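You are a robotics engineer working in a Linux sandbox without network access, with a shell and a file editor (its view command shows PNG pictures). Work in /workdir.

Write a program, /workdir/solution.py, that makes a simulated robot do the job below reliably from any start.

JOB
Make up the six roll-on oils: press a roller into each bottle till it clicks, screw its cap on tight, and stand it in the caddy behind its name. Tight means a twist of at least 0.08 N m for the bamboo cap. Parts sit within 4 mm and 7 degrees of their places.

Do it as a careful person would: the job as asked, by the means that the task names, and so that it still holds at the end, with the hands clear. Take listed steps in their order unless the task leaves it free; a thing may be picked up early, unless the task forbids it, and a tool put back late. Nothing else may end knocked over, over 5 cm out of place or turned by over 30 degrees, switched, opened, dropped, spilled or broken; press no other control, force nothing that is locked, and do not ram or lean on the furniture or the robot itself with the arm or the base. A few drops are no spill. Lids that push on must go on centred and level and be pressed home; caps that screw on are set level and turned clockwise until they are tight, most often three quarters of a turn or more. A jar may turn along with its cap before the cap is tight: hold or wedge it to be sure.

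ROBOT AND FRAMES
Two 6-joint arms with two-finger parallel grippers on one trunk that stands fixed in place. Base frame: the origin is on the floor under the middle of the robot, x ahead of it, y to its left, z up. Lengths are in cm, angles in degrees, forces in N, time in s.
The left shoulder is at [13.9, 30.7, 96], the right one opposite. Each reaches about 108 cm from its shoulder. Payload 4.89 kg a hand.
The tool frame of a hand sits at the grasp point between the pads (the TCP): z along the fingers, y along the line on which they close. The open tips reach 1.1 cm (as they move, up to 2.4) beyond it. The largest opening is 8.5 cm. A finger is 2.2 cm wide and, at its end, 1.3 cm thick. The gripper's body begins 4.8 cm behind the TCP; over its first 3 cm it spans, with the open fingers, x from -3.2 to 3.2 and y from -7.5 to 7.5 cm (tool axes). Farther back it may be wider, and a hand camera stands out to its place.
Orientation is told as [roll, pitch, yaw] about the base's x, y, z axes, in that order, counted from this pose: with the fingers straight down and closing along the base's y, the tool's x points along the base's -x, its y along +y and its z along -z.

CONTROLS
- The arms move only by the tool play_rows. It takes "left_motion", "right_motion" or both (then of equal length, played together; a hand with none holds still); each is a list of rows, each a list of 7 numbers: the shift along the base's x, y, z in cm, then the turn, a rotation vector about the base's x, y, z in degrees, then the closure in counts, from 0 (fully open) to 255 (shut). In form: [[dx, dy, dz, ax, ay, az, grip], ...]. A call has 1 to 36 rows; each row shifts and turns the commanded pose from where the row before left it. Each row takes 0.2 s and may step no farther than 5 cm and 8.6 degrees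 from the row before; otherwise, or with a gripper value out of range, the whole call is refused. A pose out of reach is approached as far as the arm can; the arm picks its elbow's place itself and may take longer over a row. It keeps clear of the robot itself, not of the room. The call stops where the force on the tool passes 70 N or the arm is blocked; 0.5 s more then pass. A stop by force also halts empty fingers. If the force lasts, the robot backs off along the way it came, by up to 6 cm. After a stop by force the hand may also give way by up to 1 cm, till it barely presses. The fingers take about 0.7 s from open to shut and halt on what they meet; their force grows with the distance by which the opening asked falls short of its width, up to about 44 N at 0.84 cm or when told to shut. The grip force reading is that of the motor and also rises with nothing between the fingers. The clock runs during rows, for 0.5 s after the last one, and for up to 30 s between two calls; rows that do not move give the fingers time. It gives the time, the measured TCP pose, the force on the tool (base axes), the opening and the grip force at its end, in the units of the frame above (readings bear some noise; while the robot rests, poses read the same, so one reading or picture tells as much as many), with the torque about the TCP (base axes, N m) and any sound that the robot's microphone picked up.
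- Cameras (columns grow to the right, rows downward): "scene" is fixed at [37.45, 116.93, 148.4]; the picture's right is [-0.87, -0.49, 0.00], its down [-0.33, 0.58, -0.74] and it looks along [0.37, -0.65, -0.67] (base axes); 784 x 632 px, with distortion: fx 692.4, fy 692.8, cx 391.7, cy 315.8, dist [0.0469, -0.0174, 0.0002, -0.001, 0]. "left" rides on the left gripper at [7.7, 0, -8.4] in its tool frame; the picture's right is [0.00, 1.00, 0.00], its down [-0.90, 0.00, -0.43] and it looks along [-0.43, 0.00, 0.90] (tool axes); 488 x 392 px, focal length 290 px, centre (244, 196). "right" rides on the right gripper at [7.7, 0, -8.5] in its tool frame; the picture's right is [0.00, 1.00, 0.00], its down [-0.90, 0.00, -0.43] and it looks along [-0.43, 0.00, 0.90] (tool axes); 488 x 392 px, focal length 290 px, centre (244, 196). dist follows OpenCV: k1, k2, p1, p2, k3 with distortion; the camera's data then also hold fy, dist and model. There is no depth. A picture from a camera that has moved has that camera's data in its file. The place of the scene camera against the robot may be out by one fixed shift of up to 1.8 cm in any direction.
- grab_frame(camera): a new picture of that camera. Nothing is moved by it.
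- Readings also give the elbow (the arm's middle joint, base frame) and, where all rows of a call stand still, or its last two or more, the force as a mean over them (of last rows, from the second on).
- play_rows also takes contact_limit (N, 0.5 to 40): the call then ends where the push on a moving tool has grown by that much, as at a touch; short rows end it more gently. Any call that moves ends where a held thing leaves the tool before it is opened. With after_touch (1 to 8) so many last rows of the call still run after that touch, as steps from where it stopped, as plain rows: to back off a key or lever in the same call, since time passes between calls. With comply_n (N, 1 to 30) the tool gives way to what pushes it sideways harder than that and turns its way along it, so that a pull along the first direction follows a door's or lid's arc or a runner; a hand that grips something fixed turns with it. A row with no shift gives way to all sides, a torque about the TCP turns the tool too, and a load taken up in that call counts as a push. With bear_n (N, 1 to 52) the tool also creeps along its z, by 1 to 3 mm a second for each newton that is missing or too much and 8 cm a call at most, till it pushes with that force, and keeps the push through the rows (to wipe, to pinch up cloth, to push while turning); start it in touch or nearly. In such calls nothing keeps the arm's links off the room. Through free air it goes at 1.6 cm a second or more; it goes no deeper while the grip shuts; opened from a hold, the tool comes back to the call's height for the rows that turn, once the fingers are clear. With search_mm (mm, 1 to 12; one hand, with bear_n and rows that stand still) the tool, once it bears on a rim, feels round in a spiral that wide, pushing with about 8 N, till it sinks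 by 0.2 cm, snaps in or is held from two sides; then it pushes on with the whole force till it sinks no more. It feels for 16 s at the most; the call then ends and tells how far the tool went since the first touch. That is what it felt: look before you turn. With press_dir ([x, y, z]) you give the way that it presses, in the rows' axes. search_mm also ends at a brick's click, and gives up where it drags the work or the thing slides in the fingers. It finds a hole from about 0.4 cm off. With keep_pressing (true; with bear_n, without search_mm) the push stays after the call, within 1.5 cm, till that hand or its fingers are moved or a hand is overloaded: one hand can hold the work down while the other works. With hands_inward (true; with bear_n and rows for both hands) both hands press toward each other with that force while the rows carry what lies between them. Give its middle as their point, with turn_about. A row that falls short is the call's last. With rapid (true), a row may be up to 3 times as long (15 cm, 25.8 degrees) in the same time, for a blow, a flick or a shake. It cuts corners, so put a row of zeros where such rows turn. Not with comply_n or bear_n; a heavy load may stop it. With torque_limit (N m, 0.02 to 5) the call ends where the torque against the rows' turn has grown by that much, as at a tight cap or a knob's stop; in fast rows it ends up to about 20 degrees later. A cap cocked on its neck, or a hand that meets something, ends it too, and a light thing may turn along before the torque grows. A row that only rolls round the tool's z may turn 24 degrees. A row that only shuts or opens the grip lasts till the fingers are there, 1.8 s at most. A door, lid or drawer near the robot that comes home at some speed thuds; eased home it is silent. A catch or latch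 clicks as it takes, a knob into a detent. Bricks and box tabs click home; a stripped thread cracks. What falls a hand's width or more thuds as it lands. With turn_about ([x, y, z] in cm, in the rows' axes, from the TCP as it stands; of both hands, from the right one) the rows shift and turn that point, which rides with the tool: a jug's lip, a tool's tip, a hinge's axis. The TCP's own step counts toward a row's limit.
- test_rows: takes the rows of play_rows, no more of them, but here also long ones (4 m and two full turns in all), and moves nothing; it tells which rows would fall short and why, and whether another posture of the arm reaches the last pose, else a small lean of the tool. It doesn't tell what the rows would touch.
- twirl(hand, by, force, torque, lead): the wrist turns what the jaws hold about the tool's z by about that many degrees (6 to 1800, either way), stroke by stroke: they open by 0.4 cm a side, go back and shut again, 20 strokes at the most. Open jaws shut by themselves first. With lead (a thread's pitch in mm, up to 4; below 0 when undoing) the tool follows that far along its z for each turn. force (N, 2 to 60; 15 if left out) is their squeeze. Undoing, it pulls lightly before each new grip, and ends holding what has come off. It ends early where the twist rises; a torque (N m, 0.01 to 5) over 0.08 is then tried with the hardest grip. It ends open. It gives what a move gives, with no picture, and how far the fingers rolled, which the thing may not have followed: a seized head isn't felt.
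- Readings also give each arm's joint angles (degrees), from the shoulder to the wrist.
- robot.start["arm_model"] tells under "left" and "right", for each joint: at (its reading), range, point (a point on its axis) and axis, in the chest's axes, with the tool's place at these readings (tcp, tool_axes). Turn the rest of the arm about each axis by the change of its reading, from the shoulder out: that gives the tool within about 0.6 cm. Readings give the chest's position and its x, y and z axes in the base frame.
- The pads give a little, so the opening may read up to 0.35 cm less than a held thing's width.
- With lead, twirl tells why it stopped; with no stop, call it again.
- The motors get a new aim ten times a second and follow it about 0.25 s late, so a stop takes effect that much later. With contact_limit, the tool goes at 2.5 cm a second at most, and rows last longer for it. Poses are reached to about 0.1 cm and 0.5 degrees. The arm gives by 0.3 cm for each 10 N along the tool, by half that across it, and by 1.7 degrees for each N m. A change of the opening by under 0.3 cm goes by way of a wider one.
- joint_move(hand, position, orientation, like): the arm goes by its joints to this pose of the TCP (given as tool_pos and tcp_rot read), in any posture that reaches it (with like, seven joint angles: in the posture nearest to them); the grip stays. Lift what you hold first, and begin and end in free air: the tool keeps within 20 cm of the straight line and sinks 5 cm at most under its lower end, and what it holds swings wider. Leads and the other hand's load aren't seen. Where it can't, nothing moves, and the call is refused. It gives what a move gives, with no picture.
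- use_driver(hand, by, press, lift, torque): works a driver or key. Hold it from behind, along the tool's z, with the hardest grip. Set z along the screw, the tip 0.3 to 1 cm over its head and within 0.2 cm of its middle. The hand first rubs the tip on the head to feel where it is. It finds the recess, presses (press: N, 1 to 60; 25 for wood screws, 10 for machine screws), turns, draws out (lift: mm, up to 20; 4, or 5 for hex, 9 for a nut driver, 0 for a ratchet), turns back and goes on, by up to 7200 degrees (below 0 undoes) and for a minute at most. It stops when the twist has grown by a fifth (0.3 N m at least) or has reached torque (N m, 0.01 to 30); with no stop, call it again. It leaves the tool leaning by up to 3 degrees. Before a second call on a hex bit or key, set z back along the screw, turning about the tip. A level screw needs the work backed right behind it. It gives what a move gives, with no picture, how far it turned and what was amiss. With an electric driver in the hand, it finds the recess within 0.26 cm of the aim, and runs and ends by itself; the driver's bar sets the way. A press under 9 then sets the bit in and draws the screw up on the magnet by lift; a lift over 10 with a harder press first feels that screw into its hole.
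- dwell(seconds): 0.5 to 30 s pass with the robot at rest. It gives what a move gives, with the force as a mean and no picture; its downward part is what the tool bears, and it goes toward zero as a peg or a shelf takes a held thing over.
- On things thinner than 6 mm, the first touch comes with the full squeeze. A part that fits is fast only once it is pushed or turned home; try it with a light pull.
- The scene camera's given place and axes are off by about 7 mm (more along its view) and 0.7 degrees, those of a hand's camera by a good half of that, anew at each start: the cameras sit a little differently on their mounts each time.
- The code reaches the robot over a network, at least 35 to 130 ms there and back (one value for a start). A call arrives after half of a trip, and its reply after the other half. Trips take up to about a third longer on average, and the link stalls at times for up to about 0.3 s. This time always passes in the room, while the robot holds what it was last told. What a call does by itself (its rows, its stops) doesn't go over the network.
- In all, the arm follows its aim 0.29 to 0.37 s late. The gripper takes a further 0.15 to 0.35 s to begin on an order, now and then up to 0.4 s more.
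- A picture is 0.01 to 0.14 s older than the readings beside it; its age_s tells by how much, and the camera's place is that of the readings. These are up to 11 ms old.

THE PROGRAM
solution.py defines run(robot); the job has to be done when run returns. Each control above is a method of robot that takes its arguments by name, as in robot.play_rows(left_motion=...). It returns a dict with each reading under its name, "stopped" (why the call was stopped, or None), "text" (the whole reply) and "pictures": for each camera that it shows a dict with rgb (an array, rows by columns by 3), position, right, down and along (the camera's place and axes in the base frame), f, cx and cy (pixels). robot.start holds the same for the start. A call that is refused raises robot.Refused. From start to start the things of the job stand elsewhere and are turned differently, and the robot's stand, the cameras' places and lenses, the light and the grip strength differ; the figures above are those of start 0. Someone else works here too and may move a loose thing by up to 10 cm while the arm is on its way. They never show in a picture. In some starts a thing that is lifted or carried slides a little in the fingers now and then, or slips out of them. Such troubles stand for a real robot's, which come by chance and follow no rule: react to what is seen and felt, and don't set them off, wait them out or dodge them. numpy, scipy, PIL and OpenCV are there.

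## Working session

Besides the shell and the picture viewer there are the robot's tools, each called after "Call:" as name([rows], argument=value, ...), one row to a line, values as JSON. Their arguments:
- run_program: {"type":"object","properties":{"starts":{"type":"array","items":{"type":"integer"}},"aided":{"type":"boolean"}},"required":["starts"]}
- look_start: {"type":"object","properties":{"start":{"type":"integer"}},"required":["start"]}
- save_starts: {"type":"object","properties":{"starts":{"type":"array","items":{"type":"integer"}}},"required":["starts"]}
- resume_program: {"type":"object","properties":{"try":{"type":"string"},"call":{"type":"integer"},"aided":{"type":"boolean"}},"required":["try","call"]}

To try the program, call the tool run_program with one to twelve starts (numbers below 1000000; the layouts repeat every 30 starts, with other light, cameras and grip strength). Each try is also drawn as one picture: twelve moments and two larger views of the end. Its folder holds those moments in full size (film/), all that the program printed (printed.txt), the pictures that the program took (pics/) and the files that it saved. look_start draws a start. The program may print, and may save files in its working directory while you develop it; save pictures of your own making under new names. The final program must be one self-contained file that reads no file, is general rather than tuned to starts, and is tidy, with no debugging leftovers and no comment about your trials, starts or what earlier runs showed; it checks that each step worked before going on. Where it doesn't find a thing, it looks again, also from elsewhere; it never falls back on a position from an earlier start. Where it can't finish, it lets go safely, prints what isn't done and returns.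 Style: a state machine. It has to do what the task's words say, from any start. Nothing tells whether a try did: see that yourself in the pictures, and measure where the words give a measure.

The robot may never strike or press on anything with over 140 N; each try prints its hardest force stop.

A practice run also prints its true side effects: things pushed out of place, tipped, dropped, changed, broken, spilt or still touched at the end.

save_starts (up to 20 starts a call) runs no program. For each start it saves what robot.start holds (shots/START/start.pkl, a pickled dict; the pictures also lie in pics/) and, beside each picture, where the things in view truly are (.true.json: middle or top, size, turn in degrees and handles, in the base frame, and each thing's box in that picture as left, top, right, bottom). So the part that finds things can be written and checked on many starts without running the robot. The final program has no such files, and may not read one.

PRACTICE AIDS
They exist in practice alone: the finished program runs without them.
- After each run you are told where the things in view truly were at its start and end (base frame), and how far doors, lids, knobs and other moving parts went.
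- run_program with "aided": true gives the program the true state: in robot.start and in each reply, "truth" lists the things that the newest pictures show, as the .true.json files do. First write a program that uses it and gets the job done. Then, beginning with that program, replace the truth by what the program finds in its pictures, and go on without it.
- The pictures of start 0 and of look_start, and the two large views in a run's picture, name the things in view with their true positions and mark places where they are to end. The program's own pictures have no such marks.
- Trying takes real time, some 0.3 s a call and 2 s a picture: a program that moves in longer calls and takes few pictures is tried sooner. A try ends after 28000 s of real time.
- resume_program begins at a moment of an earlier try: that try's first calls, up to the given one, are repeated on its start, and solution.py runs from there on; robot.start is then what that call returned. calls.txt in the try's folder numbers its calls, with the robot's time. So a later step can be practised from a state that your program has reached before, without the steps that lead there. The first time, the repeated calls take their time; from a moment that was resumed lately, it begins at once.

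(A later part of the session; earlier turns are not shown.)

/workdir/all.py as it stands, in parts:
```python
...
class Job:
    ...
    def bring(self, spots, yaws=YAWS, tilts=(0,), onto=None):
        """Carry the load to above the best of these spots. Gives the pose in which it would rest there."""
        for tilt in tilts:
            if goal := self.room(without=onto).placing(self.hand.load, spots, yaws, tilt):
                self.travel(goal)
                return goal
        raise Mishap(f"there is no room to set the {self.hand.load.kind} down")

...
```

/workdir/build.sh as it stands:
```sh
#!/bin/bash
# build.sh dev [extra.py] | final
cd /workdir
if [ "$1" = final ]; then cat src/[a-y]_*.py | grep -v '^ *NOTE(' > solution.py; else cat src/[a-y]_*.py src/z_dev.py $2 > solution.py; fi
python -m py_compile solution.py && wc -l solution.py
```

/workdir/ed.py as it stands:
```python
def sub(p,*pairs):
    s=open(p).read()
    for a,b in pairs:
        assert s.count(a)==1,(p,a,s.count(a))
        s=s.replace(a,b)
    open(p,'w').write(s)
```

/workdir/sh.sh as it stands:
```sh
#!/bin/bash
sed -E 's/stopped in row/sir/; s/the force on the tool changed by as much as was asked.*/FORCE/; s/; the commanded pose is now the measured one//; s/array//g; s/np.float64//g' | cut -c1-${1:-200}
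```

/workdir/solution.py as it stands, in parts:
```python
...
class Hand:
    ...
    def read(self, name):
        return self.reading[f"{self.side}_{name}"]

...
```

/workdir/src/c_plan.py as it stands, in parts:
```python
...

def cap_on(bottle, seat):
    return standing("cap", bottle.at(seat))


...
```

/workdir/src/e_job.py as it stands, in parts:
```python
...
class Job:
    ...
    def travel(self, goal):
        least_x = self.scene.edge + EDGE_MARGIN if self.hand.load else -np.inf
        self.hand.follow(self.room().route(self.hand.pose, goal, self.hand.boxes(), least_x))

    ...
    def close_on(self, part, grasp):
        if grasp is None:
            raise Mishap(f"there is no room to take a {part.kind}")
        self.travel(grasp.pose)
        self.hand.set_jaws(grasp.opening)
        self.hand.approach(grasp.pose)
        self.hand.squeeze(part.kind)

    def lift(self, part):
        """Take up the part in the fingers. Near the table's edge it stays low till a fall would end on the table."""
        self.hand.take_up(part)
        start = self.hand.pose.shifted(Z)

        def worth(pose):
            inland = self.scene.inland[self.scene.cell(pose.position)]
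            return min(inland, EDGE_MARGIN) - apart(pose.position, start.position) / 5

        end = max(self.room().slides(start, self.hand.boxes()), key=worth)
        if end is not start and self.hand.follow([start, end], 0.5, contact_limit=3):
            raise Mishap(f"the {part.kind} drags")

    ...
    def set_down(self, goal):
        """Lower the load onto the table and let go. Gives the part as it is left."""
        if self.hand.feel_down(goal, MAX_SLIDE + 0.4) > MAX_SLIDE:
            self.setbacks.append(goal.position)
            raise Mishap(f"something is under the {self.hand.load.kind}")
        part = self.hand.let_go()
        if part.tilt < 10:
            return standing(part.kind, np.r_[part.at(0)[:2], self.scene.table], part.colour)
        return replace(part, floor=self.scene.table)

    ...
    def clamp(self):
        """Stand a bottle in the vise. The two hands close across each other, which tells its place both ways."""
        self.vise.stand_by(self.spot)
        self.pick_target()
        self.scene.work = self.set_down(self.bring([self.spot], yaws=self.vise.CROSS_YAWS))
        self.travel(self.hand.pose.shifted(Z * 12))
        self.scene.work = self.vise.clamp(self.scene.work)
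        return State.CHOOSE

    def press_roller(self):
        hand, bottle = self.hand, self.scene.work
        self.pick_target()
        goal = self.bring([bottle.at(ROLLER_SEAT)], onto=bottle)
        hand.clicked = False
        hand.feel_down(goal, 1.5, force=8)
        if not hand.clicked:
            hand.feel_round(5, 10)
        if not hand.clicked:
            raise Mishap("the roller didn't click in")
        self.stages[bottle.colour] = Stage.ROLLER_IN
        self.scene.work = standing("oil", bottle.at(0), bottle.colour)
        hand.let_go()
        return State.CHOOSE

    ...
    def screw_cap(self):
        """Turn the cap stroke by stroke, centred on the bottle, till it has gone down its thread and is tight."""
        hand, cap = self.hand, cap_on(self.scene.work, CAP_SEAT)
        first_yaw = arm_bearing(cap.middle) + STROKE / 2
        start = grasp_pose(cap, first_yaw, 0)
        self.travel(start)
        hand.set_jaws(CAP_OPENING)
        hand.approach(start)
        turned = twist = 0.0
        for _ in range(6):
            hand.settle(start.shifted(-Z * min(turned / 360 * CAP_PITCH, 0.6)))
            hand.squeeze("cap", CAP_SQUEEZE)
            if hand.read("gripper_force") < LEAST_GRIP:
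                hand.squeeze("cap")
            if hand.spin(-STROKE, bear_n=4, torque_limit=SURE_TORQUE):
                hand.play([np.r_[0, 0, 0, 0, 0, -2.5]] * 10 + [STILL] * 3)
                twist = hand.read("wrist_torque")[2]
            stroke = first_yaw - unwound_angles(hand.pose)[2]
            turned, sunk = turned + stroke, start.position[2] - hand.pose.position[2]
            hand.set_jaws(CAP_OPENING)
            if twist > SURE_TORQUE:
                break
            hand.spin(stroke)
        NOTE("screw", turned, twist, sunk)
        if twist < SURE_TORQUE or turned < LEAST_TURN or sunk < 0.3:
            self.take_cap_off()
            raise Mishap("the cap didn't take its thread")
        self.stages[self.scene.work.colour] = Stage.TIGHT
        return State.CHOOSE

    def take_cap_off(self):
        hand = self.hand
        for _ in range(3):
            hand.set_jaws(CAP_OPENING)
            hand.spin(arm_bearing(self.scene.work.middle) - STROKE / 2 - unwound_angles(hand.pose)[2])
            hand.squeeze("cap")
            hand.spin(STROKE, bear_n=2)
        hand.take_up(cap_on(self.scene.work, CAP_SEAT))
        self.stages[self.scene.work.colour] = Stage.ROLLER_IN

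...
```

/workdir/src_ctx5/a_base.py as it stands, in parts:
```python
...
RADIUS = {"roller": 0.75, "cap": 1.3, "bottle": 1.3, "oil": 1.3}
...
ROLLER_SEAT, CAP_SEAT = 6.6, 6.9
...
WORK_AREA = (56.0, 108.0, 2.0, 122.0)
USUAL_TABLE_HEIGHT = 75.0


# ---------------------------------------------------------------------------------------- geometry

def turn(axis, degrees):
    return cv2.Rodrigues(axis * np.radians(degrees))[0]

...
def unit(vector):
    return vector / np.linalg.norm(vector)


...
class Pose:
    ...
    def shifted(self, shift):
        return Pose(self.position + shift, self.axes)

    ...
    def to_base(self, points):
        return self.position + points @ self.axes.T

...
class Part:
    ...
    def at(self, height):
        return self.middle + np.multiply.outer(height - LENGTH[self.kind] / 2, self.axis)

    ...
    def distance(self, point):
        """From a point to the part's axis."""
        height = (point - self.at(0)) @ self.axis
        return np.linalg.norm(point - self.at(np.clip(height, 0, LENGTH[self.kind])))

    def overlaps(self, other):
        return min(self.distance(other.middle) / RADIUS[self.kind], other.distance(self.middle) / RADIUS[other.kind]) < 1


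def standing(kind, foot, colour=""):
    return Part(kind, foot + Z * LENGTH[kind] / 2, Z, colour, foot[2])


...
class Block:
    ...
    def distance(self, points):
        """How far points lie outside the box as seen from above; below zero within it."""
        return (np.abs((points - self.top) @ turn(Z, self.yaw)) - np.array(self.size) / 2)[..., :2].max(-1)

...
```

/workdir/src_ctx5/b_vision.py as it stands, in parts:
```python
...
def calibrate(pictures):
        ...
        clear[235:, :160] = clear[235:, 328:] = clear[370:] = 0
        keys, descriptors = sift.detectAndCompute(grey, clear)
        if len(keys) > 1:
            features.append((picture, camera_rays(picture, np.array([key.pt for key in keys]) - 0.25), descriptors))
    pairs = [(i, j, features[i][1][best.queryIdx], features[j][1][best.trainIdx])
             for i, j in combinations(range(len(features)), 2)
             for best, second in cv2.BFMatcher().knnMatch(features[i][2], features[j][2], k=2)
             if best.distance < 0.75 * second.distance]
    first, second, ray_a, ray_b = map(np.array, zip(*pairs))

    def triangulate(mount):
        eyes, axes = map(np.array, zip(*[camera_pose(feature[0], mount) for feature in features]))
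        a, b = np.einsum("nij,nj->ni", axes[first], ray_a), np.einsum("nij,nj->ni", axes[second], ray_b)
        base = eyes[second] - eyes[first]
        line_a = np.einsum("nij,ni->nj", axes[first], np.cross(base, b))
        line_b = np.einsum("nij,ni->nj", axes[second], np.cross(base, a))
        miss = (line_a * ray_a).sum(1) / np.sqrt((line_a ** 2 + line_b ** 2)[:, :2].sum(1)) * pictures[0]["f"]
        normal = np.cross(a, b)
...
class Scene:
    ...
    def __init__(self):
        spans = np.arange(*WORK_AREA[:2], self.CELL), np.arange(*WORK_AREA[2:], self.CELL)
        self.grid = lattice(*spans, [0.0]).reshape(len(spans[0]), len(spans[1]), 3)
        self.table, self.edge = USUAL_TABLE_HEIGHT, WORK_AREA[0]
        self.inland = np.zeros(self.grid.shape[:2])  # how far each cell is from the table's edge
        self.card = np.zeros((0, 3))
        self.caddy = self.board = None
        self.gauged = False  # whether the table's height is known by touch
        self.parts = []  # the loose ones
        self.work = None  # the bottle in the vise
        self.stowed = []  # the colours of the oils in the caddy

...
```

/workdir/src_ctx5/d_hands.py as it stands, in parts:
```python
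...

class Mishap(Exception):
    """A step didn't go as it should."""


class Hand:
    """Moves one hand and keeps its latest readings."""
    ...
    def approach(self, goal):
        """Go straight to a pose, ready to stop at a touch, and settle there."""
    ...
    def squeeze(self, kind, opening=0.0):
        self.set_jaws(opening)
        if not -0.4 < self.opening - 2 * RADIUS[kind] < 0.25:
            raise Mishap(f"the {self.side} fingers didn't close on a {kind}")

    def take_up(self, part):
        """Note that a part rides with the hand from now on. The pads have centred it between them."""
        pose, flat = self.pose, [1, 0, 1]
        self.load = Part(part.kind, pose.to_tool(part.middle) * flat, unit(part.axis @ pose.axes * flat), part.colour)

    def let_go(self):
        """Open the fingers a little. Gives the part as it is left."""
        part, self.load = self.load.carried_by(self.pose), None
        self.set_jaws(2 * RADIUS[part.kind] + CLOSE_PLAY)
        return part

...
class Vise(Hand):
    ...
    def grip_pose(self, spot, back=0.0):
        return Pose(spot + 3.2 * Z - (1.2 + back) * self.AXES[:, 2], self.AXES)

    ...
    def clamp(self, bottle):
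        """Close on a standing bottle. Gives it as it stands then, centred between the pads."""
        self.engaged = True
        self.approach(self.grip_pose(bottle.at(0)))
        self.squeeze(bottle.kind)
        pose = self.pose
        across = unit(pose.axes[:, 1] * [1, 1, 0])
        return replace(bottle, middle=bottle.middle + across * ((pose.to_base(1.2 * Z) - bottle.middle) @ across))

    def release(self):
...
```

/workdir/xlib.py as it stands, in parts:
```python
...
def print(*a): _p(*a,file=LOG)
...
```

```bash
cd /workdir; for d in runs/016_* runs/017_*; do echo "$d grip $(grep -h ' r 1r' $d/log.txt | awk '{print $NF}' | sort -n | tail -1) : $(grep -h '^screw' $d/log.txt | awk '{printf "%d/%s ", $2,$3}')"; done; grep -n -B3 '^screw' runs/017_start42/log.txt | cut -c1-150
```

```text
runs/016_start12 grip 31.3 : 742/0.21 743/0.25 742/0.28 828/0.13 745/0.36 742/0.14 
runs/016_start19 grip 22.9 : 744/0.2 743/0.26 742/0.14 773/0.18 744/0.24 
runs/016_start30 grip 44.8 : 744/0.14 741/0.51 743/0.42 
runs/016_start31 grip 24.9 : 742/0.34 745/0.15 744/0.14 742/0.32 742/0.27 744/0.2 
runs/016_start32 grip 33.1 : 742/0.31 744/0.17 742/0.31 742/0.25 742/0.22 748/0.18 
runs/016_start33 grip 40.2 : 742/0.25 743/0.35 742/0.4 745/0.33 741/0.29 743/0.27 
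runs/016_start34 grip 27.8 : 743/0.35 742/0.42 742/0.19 742/0.52 743/0.21 745/0.46 
runs/016_start35 grip 27.8 : 743/0.23 742/0.35 744/0.21 742/0.38 808/0.15 771/0.24 
runs/016_start36 grip 43.3 : 742/0.31 744/0.19 742/0.34 743/0.23 744/0.21 743/0.2 
runs/016_start37 grip 20.1 : 743/0.3 742/0.24 742/0.32 742/0.32 771/0.27 743/0.19 
runs/016_start38 grip 41.5 : 744/0.24 743/0.3 742/0.39 746/0.34 
runs/016_start39 grip 39.3 : 745/0.14 742/0.29 744/0.18 743/0.16 743/0.17 742/0.37 
runs/017_start19 grip 23.1 : 743/0.21 742/0.28 742/0.22 743/0.22 742/0.25 742/0.36 
runs/017_start30 grip 44.9 : 742/0.27 743/0.3 741/0.65 741/0.57 743/0.5 743/0.41 
runs/017_start38 grip 41.1 : 747/0.35 744/0.2 741/0.4 743/0.33 743/0.28 743/0.21 
runs/017_start40 grip 45.3 : 742/0.39 742/0.33 742/0.33 743/0.25 743/0.18 742/0.41 
runs/017_start41 grip 40.0 : 745/0.17 740/0.28 743/0.18 746/0.16 742/0.28 742/0.37 
runs/017_start42 grip 22.1 : 759/0.18 775/0.31 742/0.28 743/0.29 742/0.29 855/0.08 743/0.19 
runs/017_start43 grip 22.6 : 743/0.23 742/0.3 749/0.18 772/0.16 742/0.27 781/0.16 
runs/017_start44 grip 29.1 : 748/0.24 743/0.24 743/0.3 743/0.24 742/0.32 743/0.35 
runs/017_start45 grip 33.1 : 746/0.37 744/0.14 742/0.3 744/0.15 781/0.14 744/0.18 
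runs/017_start46 grip 35.2 : 743/0.3 741/0.36 778/0.3 743/0.25 744/0.18 742/0.33 
runs/017_start47 grip 43.3 : 746/0.2 744/0.22 803/0.24 742/0.34 743/0.21 743/0.15 
runs/017_start48 grip 24.3 : 743/0.31 743/0.17 743/0.25 744/0.15 744/0.17 743/0.21 
112-  #115 t271.6 l 14r [64.02, 12.86, 83.82] [0.2, 0.0, -12.3] F [2.5, -0.8, 0.1] Tz -0.11 w 2.5 20.5 {'bear_n': 4, 'torque_limit': 0.13} ['stopped i
113-  #116 t274.9 l 13r [64.02, 12.85, 83.86] [-0.1, 0.0, -36.7] F [-0.2, 0.2, 0.1] Tz 0.18 w 2.6 21.7  
114-  #117 t276.2 l 1r [64.04, 12.86, 83.92] [-0.1, 0.0, -37.2] F [-0.1, 0.3, -0.7] Tz 0.0 w 3.6 0.1  
115:screw 759.306 0.18 0.702
--
234-  #230 t524.0 l 14r [63.95, 12.92, 83.96] [0.0, 0.0, 130.9] F [1.2, 0.4, 0.1] Tz -0.07 w 2.49 20.4 {'bear_n': 4, 'torque_limit': 0.13} ['stopped i
235-  #231 t527.3 l 13r [63.89, 12.91, 83.99] [-0.2, 0.0, 106.6] F [1.6, 1.6, 0.1] Tz 0.31 w 2.53 21.3  
236-  #232 t528.6 l 1r [63.87, 12.89, 84.08] [-0.2, 0.0, 106.1] F [0.3, -0.3, 0.5] Tz 0.01 w 3.53 0.1  
237:screw 775.566 0.31 0.572
--
342-  #331 t760.2 l 14r [63.98, 12.81, 83.97] [0.1, 0.2, 3.8] F [0.2, -0.3, -0.7] Tz -0.06 w 2.52 20.5 {'bear_n': 4, 'torque_limit': 0.13} ['stopped i
343-  #332 t763.5 l 13r [64.01, 12.82, 83.96] [0.0, 0.1, -20.3] F [0.4, 0.2, -0.9] Tz 0.28 w 2.56 21.2  
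344-  #333 t764.8 l 1r [64.01, 12.82, 83.96] [0.0, 0.1, -20.8] F [0.4, 0.0, -0.1] Tz 0.01 w 3.62 0.0  
345:screw 742.982 0.28 0.602
--
456-  #438 t997.2 l 14r [64.12, 12.87, 83.94] [0.1, -0.1, 3.3] F [1.0, 0.0, 1.1] Tz -0.11 w 2.57 21.4 {'bear_n': 4, 'torque_limit': 0.13} ['stopped in
457-  #439 t1000.5 l 13r [64.17, 12.84, 83.92] [0.1, -0.1, -21.0] F [-0.1, -0.2, -1.2] Tz 0.29 w 2.52 21.0  
458-  #440 t1001.9 l 1r [64.17, 12.84, 83.92] [0.1, -0.1, -21.5] F [-0.8, -0.3, 0.0] Tz 0.0 w 3.64 0.1  
459:screw 743.588 0.29 0.642
--
567-  #542 t1233.3 l 14r [64.12, 12.96, 83.94] [-0.1, 0.2, 4.5] F [-1.4, 0.0, 0.6] Tz -0.12 w 2.52 20.3 {'bear_n': 4, 'torque_limit': 0.13} ['stopped 
568-  #543 t1237.4 l 13r [64.17, 12.98, 83.98] [-0.2, 0.1, -19.7] F [0.7, 0.4, -0.4] Tz 0.29 w 2.57 20.6  
569-  #544 t1239.5 l 1r [64.17, 12.97, 84.07] [-0.2, 0.1, -20.2] F [0.4, 0.6, -0.5] Tz -0.01 w 3.54 0.0  
570:screw 742.414 0.29 0.582
--
692-  #660 t1509.1 l 13r [64.03, 24.1, 83.9] [0.0, -0.3, 105.5] F [0.6, 0.2, -0.7] Tz 0.08 w 2.51 20.2  
693-  #661 t1511.2 l 1r [63.98, 24.05, 84.01] [0.0, -0.3, 105.5] F [1.3, 0.1, 0.5] Tz -0.02 w 3.63 0.2  
694-  #662 t1512.3 l 2r [64.01, 24.07, 83.91] [0.0, -0.3, 142.9] F [-0.7, 0.3, 0.8] Tz -0.01 w 3.63 0.1  
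695:screw 855.496 0.08 0.662
--
803-  #775 t1769.1 l 14r [64.12, 23.98, 83.97] [0.2, 0.0, 13.4] F [2.2, 0.2, 0.5] Tz -0.09 w 2.58 21.6 {'bear_n': 4, 'torque_limit': 0.13} ['stopped i
804-  #776 t1772.4 l 13r [64.07, 23.94, 83.91] [0.0, 0.0, -11.2] F [-0.1, -0.2, 2.9] Tz 0.19 w 2.53 20.8  
805-  #777 t1773.7 l 1r [64.05, 23.94, 83.8] [0.0, 0.0, -11.2] F [0.3, -0.4, -0.2] Tz 0.02 w 3.61 0.0  
806:screw 743.973 0.19 0.652
```

```bash
cd /workdir
grep -H 'MISHAP' runs/01[2-7]_*/log.txt | sed -E 's/runs.//; s/.log.txt:!! MISHAP//' | cut -c1-140 | uniq -c; grep -n -B8 -A3 'MISHAP' runs/017_start19/log.txt | ./sh.sh 200; grep -E '^(==|FOUND|SCENE|FEEL)' runs/017_start19/log.txt | grep -A14 recover | cut -c1-420
```

```text
      1 014_start11 seat_cap Mishap("the left fingers didn't close on a cap")
      1 014_start12 seat_cap Mishap("the left fingers didn't close on a cap")
      1 014_start12 stow Mishap('the oil is no longer in the fingers')
      1 014_start12 clamp Mishap('the bottle is no longer in the fingers')
      1 014_start13 seat_cap Mishap("the left fingers didn't close on a cap")
      1 014_start14 clamp Mishap('the bottle is no longer in the fingers')
      1 014_start15 seat_cap Mishap("the left fingers didn't close on a cap")
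      1 014_start19 stow Mishap('the oil is no longer in the fingers')
      1 016_start19 clamp Mishap('something is under the bottle')
      8 016_start19 recover Mishap('something is under the bottle')
      1 016_start30 press_roller Mishap("the left hand didn't get to its place")
      1 016_start30 stow Mishap("the oil doesn't go into its hole")
      7 016_start30 recover Mishap('something is under the oil')
      1 016_start32 press_roller Mishap('the roller is no longer in the fingers')
      1 016_start37 press_roller Mishap("the left fingers didn't close on a roller")
      1 016_start38 clamp Mishap('something is under the bottle')
      8 016_start38 recover Mishap('something is under the bottle')
      1 016_start39 tidy Mishap("the left fingers didn't close on a roller")
      1 017_start19 press_roller Mishap('the roller is no longer in the fingers')
      1 017_start30 stow Mishap('the oil drags')
      1 017_start42 screw_cap Mishap("the cap didn't take its thread")
      1 017_start44 press_roller Mishap("the left fingers didn't close on a roller")
      1 017_start46 seat_cap Mishap("the left fingers didn't close on a cap")
      1 017_start46 stow Mishap('the bottle drags')
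583-FOUND ('roller', '', ([82.13, 90.98, 75.1 ]), 0, ('roller', 'err', ([-9.07, 24.68, -7.6 ]), 'tilt', 0)) cpu 1.828
584-== press_roller call 554 blue ('roller', '', ([82.13, 90.98, 75.1 ]))
585-  #555 t1393.2 l 18r [82.05, 90.92, 81.2] [-0.2, -5.4, 45.2] F [-0.3, 0.6, 0.1] Tz 0.01 w 8.52 0.1  
586-  #556 t1394.7 l 1r [82.05, 90.91, 81.2] [-0.2, -5.4, 45.2] F [0.2, 0.7, -0.6] Tz -0.02 w 2.76 0.0  
587-  #557 t1397.4 l 10r [81.97, 90.92, 77.46] [0.1, -5.0, 45.2] F [1.0, -0.9, -0.5] Tz -0.02 w 2.76 0.0 {'contact_limit': 4} 
588-  #558 t1398.5 l 2r [82.01, 90.8, 77.58] [0.1, -5.0, 45.2] F [0.1, -0.7, 0.0] Tz 0.01 w 2.76 0.1  
589-  #559 t1399.8 l 1r [82.01, 90.81, 77.57] [0.1, -5.0, 44.7] F [0.0, -0.5, 0.2] Tz -0.02 w 1.52 23.5  
590-  #560 t1403.4 l 27r [72.21, 55.04, 86.13] [0.2, -4.8, -43.4] F [0.2, 0.5, -1.6] Tz -0.02 w 0.0 18.7  ['heard: thud', 'sir 15 (left hand): the held thing left the tool']
591:!! MISHAP press_roller Mishap('the roller is no longer in the fingers')
592-== recover call 560 blue ('roller', '', ([82.13, 90.98, 75.1 ]))
593-  #561 t1404.7 l 1r [72.23, 55.08, 86.34] [0.4, -4.8, -43.2] F [0.0, 0.1, 0.4] Tz 0.01 w 1.01 0.0  
594-  #562 t1406.6 l 6r [72.08, 55.17, 91.98] [0.4, -4.8, -43.2] F [-0.1, 0.4, -1.3] Tz -0.02 w 1.01 0.1  
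== recover call 560 blue ('roller', '', array([82.13, 90.98, 75.1 ]))
== survey call 564 None None
SCENE [1, 1, 1, 0] table 73.978 edge 59.5 mount [ 0.13 -0.14 -0.29  0.46  0.18  0.09] Block(top=array([89.96, 52.26, 77.18]), yaw=np.float64(269.695), size=(35.0, 8.0, 3.2)) stowed ['red', 'orange', 'yellow', 'green', 'purple'] fallen [Part(kind='roller', middle=array([75.18, 74.43, 76.53]), axis=array([-0.05, -1.  ,  0.  ]), colour='', floor=np.float64(75.77832192447006))] cpu 15.467
== inspect call 593 None ('roller', '', array([75.18, 74.43, 76.53]))
FOUND ('roller', '', array([75.2 , 74.45, 76.53]), 90, ('roller', 'err', array([-16.  ,   8.15,  -6.17]), 'tilt', 0)) cpu 2.506
== tidy call 599 None ('roller', '', array([75.2 , 74.45, 76.53]))
FEEL roller 0.103 xy [-0.03  0.02] lean -55 click True
== inspect call 609 None ('bottle', 'blue', array([64.  , 23.88, 77.68]))
FOUND ('bottle', 'blue', array([64.  , 23.9 , 77.68]), 0, ('blue r', 'err', array([-0.  ,  0.  , -0.02]), 'tilt', 0)) cpu 1.465
== clamp call 616 None ('bottle', 'blue', array([64.  , 23.9 , 77.68]))
FEEL bottle 0.01 xy [ 0.06 -0.02] lean 0 click True
== inspect call 631 blue ('roller', '', array([71.97, 64.03, 75.1 ]))
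FOUND ('roller', '', array([72. , 64. , 75.1]), 0, ('roller', 'err', array([-19.2,  -2.3,  -7.6]), 'tilt', 0)) cpu 1.48
== press_roller call 638 blue ('roller', '', array([72. , 64. , 75.1]))
FEEL roller 0.03 xy [-0.07 -0.07] lean 0 click True
```

```bash
cd /workdir; cat > _e.py <<'EOF'
from ed import sub
sub('src/a_base.py',
('''USUAL_TABLE_HEIGHT = 75.0

''','''USUAL_TABLE_HEIGHT = 75.0


class Mishap(Exception):
    """A step didn't go as it should."""

'''),
('''    def overlaps(self, other):
        return min(self.distance(other.middle) / RADIUS[self.kind], other.distance(self.middle) / RADIUS[other.kind]) < 1
''','''    def overlaps(self, other):
        return self.distance(other.middle) < RADIUS[self.kind] or other.distance(self.middle) < RADIUS[other.kind]
'''))
sub('src/b_vision.py',
('''    first, second, ray_a, ray_b = map(np.array, zip(*pairs))
''','''    if len(pairs) < 20:
        raise Mishap("the pictures show too little")
    first, second, ray_a, ray_b = map(np.array, zip(*pairs))
'''))
sub('src/c_plan.py',
('''def cap_on(bottle, seat):
    return standing("cap", bottle.at(seat))
''','''def cap_on(bottle):
    return standing("cap", bottle.at(CAP_SEAT))
'''))
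sub('src/d_hands.py',
('''class Mishap(Exception):
    """A step didn't go as it should."""


''',''),
("didn't close on a {kind}","didn't close on the {kind}"),
('''        """Close on a standing bottle. Gives it as it stands then, centred between the pads."""
        self.engaged = True
        self.approach(self.grip_pose(bottle.at(0)))
        self.squeeze(bottle.kind)
        pose = self.pose
        across = unit(pose.axes[:, 1] * [1, 1, 0])
        return replace(bottle, middle=bottle.middle + across * ((pose.to_base(1.2 * Z) - bottle.middle) @ across))
''','''        """Close on a standing bottle. Gives the place of its foot, which the pads have centred between them."""
        foot, self.engaged = bottle.at(0), True
        self.approach(self.grip_pose(foot))
        self.squeeze(bottle.kind)
        across = unit(self.pose.axes[:, 1] * [1, 1, 0])
        return foot + across * ((self.pose.to_base(1.2 * Z) - foot) @ across)
'''))
sub('src/e_job.py',
("no room to take a {part.kind}","no room to take the {part.kind}"),
("start = self.hand.pose.shifted(Z)\n","start = self.hand.pose.shifted(1.5 * Z)\n"),
('''        self.scene.work = self.set_down(self.bring([self.spot], yaws=self.vise.CROSS_YAWS))
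        self.travel(self.hand.pose.shifted(Z * 12))
        self.scene.work = self.vise.clamp(self.scene.work)
''','''        bottle = self.scene.work = self.set_down(self.bring([self.spot], self.vise.CROSS_YAWS))
        self.travel(self.hand.pose.shifted(Z * 12))
        self.scene.work = standing("oil", self.vise.clamp(bottle), bottle.colour)
'''),
('''        self.scene.work = standing("oil", bottle.at(0), bottle.colour)
        hand.let_go()
''','''        hand.let_go()
'''),
("cap_on(self.scene.work, CAP_SEAT)\n        first_yaw","cap_on(self.scene.work)\n        first_yaw"),
("hand.take_up(cap_on(self.scene.work, CAP_SEAT))","hand.take_up(cap_on(self.scene.work))"),
)
sub('src/b_vision.py',("self.work = None  # the bottle in the vise","self.work = None  # the bottle in the vise, at the size that it has with its cap"))
EOF
python _e.py; awk 'length>120{print FILENAME": "FNR": "length}' src/[a-y]*.py; python -m pyflakes --version; python -m flake8 --version; python dry.py 1 | cut -c1-200
```

```text
runs/007_start2 84 sim 1064 cpu 28 bad 0 0 [0, 5, 15, 0, 0, 10] [] [64.0, 12.0] [64.0, 31.0]
runs/007_start4 84 sim 1064 cpu 21 bad 0 0 [0, 10, 0, 0, 0, 5] [] [64.0, 12.0] [64.0, 19.0]
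runs/007_start6 69 sim 840 cpu 21 bad 0 0 [0, 0, 0, 0, 0] [] [64.0, 16.0] [64.0, 16.0]
runs/009_start8 84 sim 1068 cpu 16 bad 0 0 [0, 5, 0, 0, 0, 0] ['r0/0.9'] [64.0, 12.0] [64.0, 16.0]
runs/009_start10 84 sim 1075 cpu 19 bad 0 0 [10, 0, 5, 5, 10, 5] [] [64.0, 13.0] [64.0, 13.0]
runs/009_start12 84 sim 1068 cpu 15 bad 0 0 [0, 0, 0, 0, 0, 0] [] [64.0, 13.0] [64.0, 24.0]
runs/009_start14 84 sim 1071 cpu 21 bad 0 0 [0, 0, 0, 0, 0, 0] [] [64.0, 18.0] [64.0, 24.0]
runs/009_start16 69 sim 837 cpu 20 bad 0 0 [0, 0, 0, 0, 0] [] [64.0, 26.0] [64.0, 26.0]
python3.13: No module named pyflakes
python3.13: No module named flake8
```

```bash
cd /workdir; ./build.sh final; grep -n 'NOTE\|truth\|open(' solution.py; cat > unused.py <<'EOF'
import ast,re,collections
s=open('solution.py').read(); t=ast.parse(s)
names=set()
for n in ast.walk(t):
    if isinstance(n,(ast.FunctionDef,ast.ClassDef)): names.add(n.name)
    if isinstance(n,ast.Name) and isinstance(n.ctx,ast.Store): names.add(n.id)
    if isinstance(n,ast.arg): names.add(n.arg)
    if isinstance(n,ast.alias): names.add(n.asname or n.name)
    if isinstance(n,ast.Attribute) and isinstance(n.ctx,ast.Store): names.add(n.attr)
print([n for n in names if len(re.findall(r'\b'+n+r'\b',s))<2])
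EOF
python unused.py; tail -n 22 solution.py; cp solution.py final_v1.py
```

```text
1509 solution.py
['run', 'seat_cap', 'inspect', 'prepare', 'screw_cap', 'press_roller', 'gauge', 'choose', 'tidy', 'nudge', 'recover', 'stow', 'make_room']
        try:
            self.clear_hands()
            self.travel(Pose(np.array([self.scene.edge, 55.0, self.scene.table + 30]), DOWN))
        except (Mishap, self.hand.robot.Refused) as trouble:
            print(f"The hands aren't clear: {trouble}.")
        left_to_do = ("roller, cap and caddy", "cap and caddy", "tightening and caddy", "caddy")
        for colour in self.loose_colours():
            print(f"Not done for the {colour} oil: {left_to_do[self.stages[colour] - 1]}.")
        print(f"{len(self.scene.stowed)} of {len(OILS)} oils are made up and stand in the caddy.")


def run(robot):
    job, state = Job(robot), State.PREPARE
    for _ in range(MAX_STEPS):
        try:
            state = getattr(job, state.name.lower())()
        except (Mishap, robot.Refused) as trouble:
            print(f"{state.name}: {trouble}.")
            state = State.RECOVER
        if state is State.FINISH:
            break
    job.finish()
```

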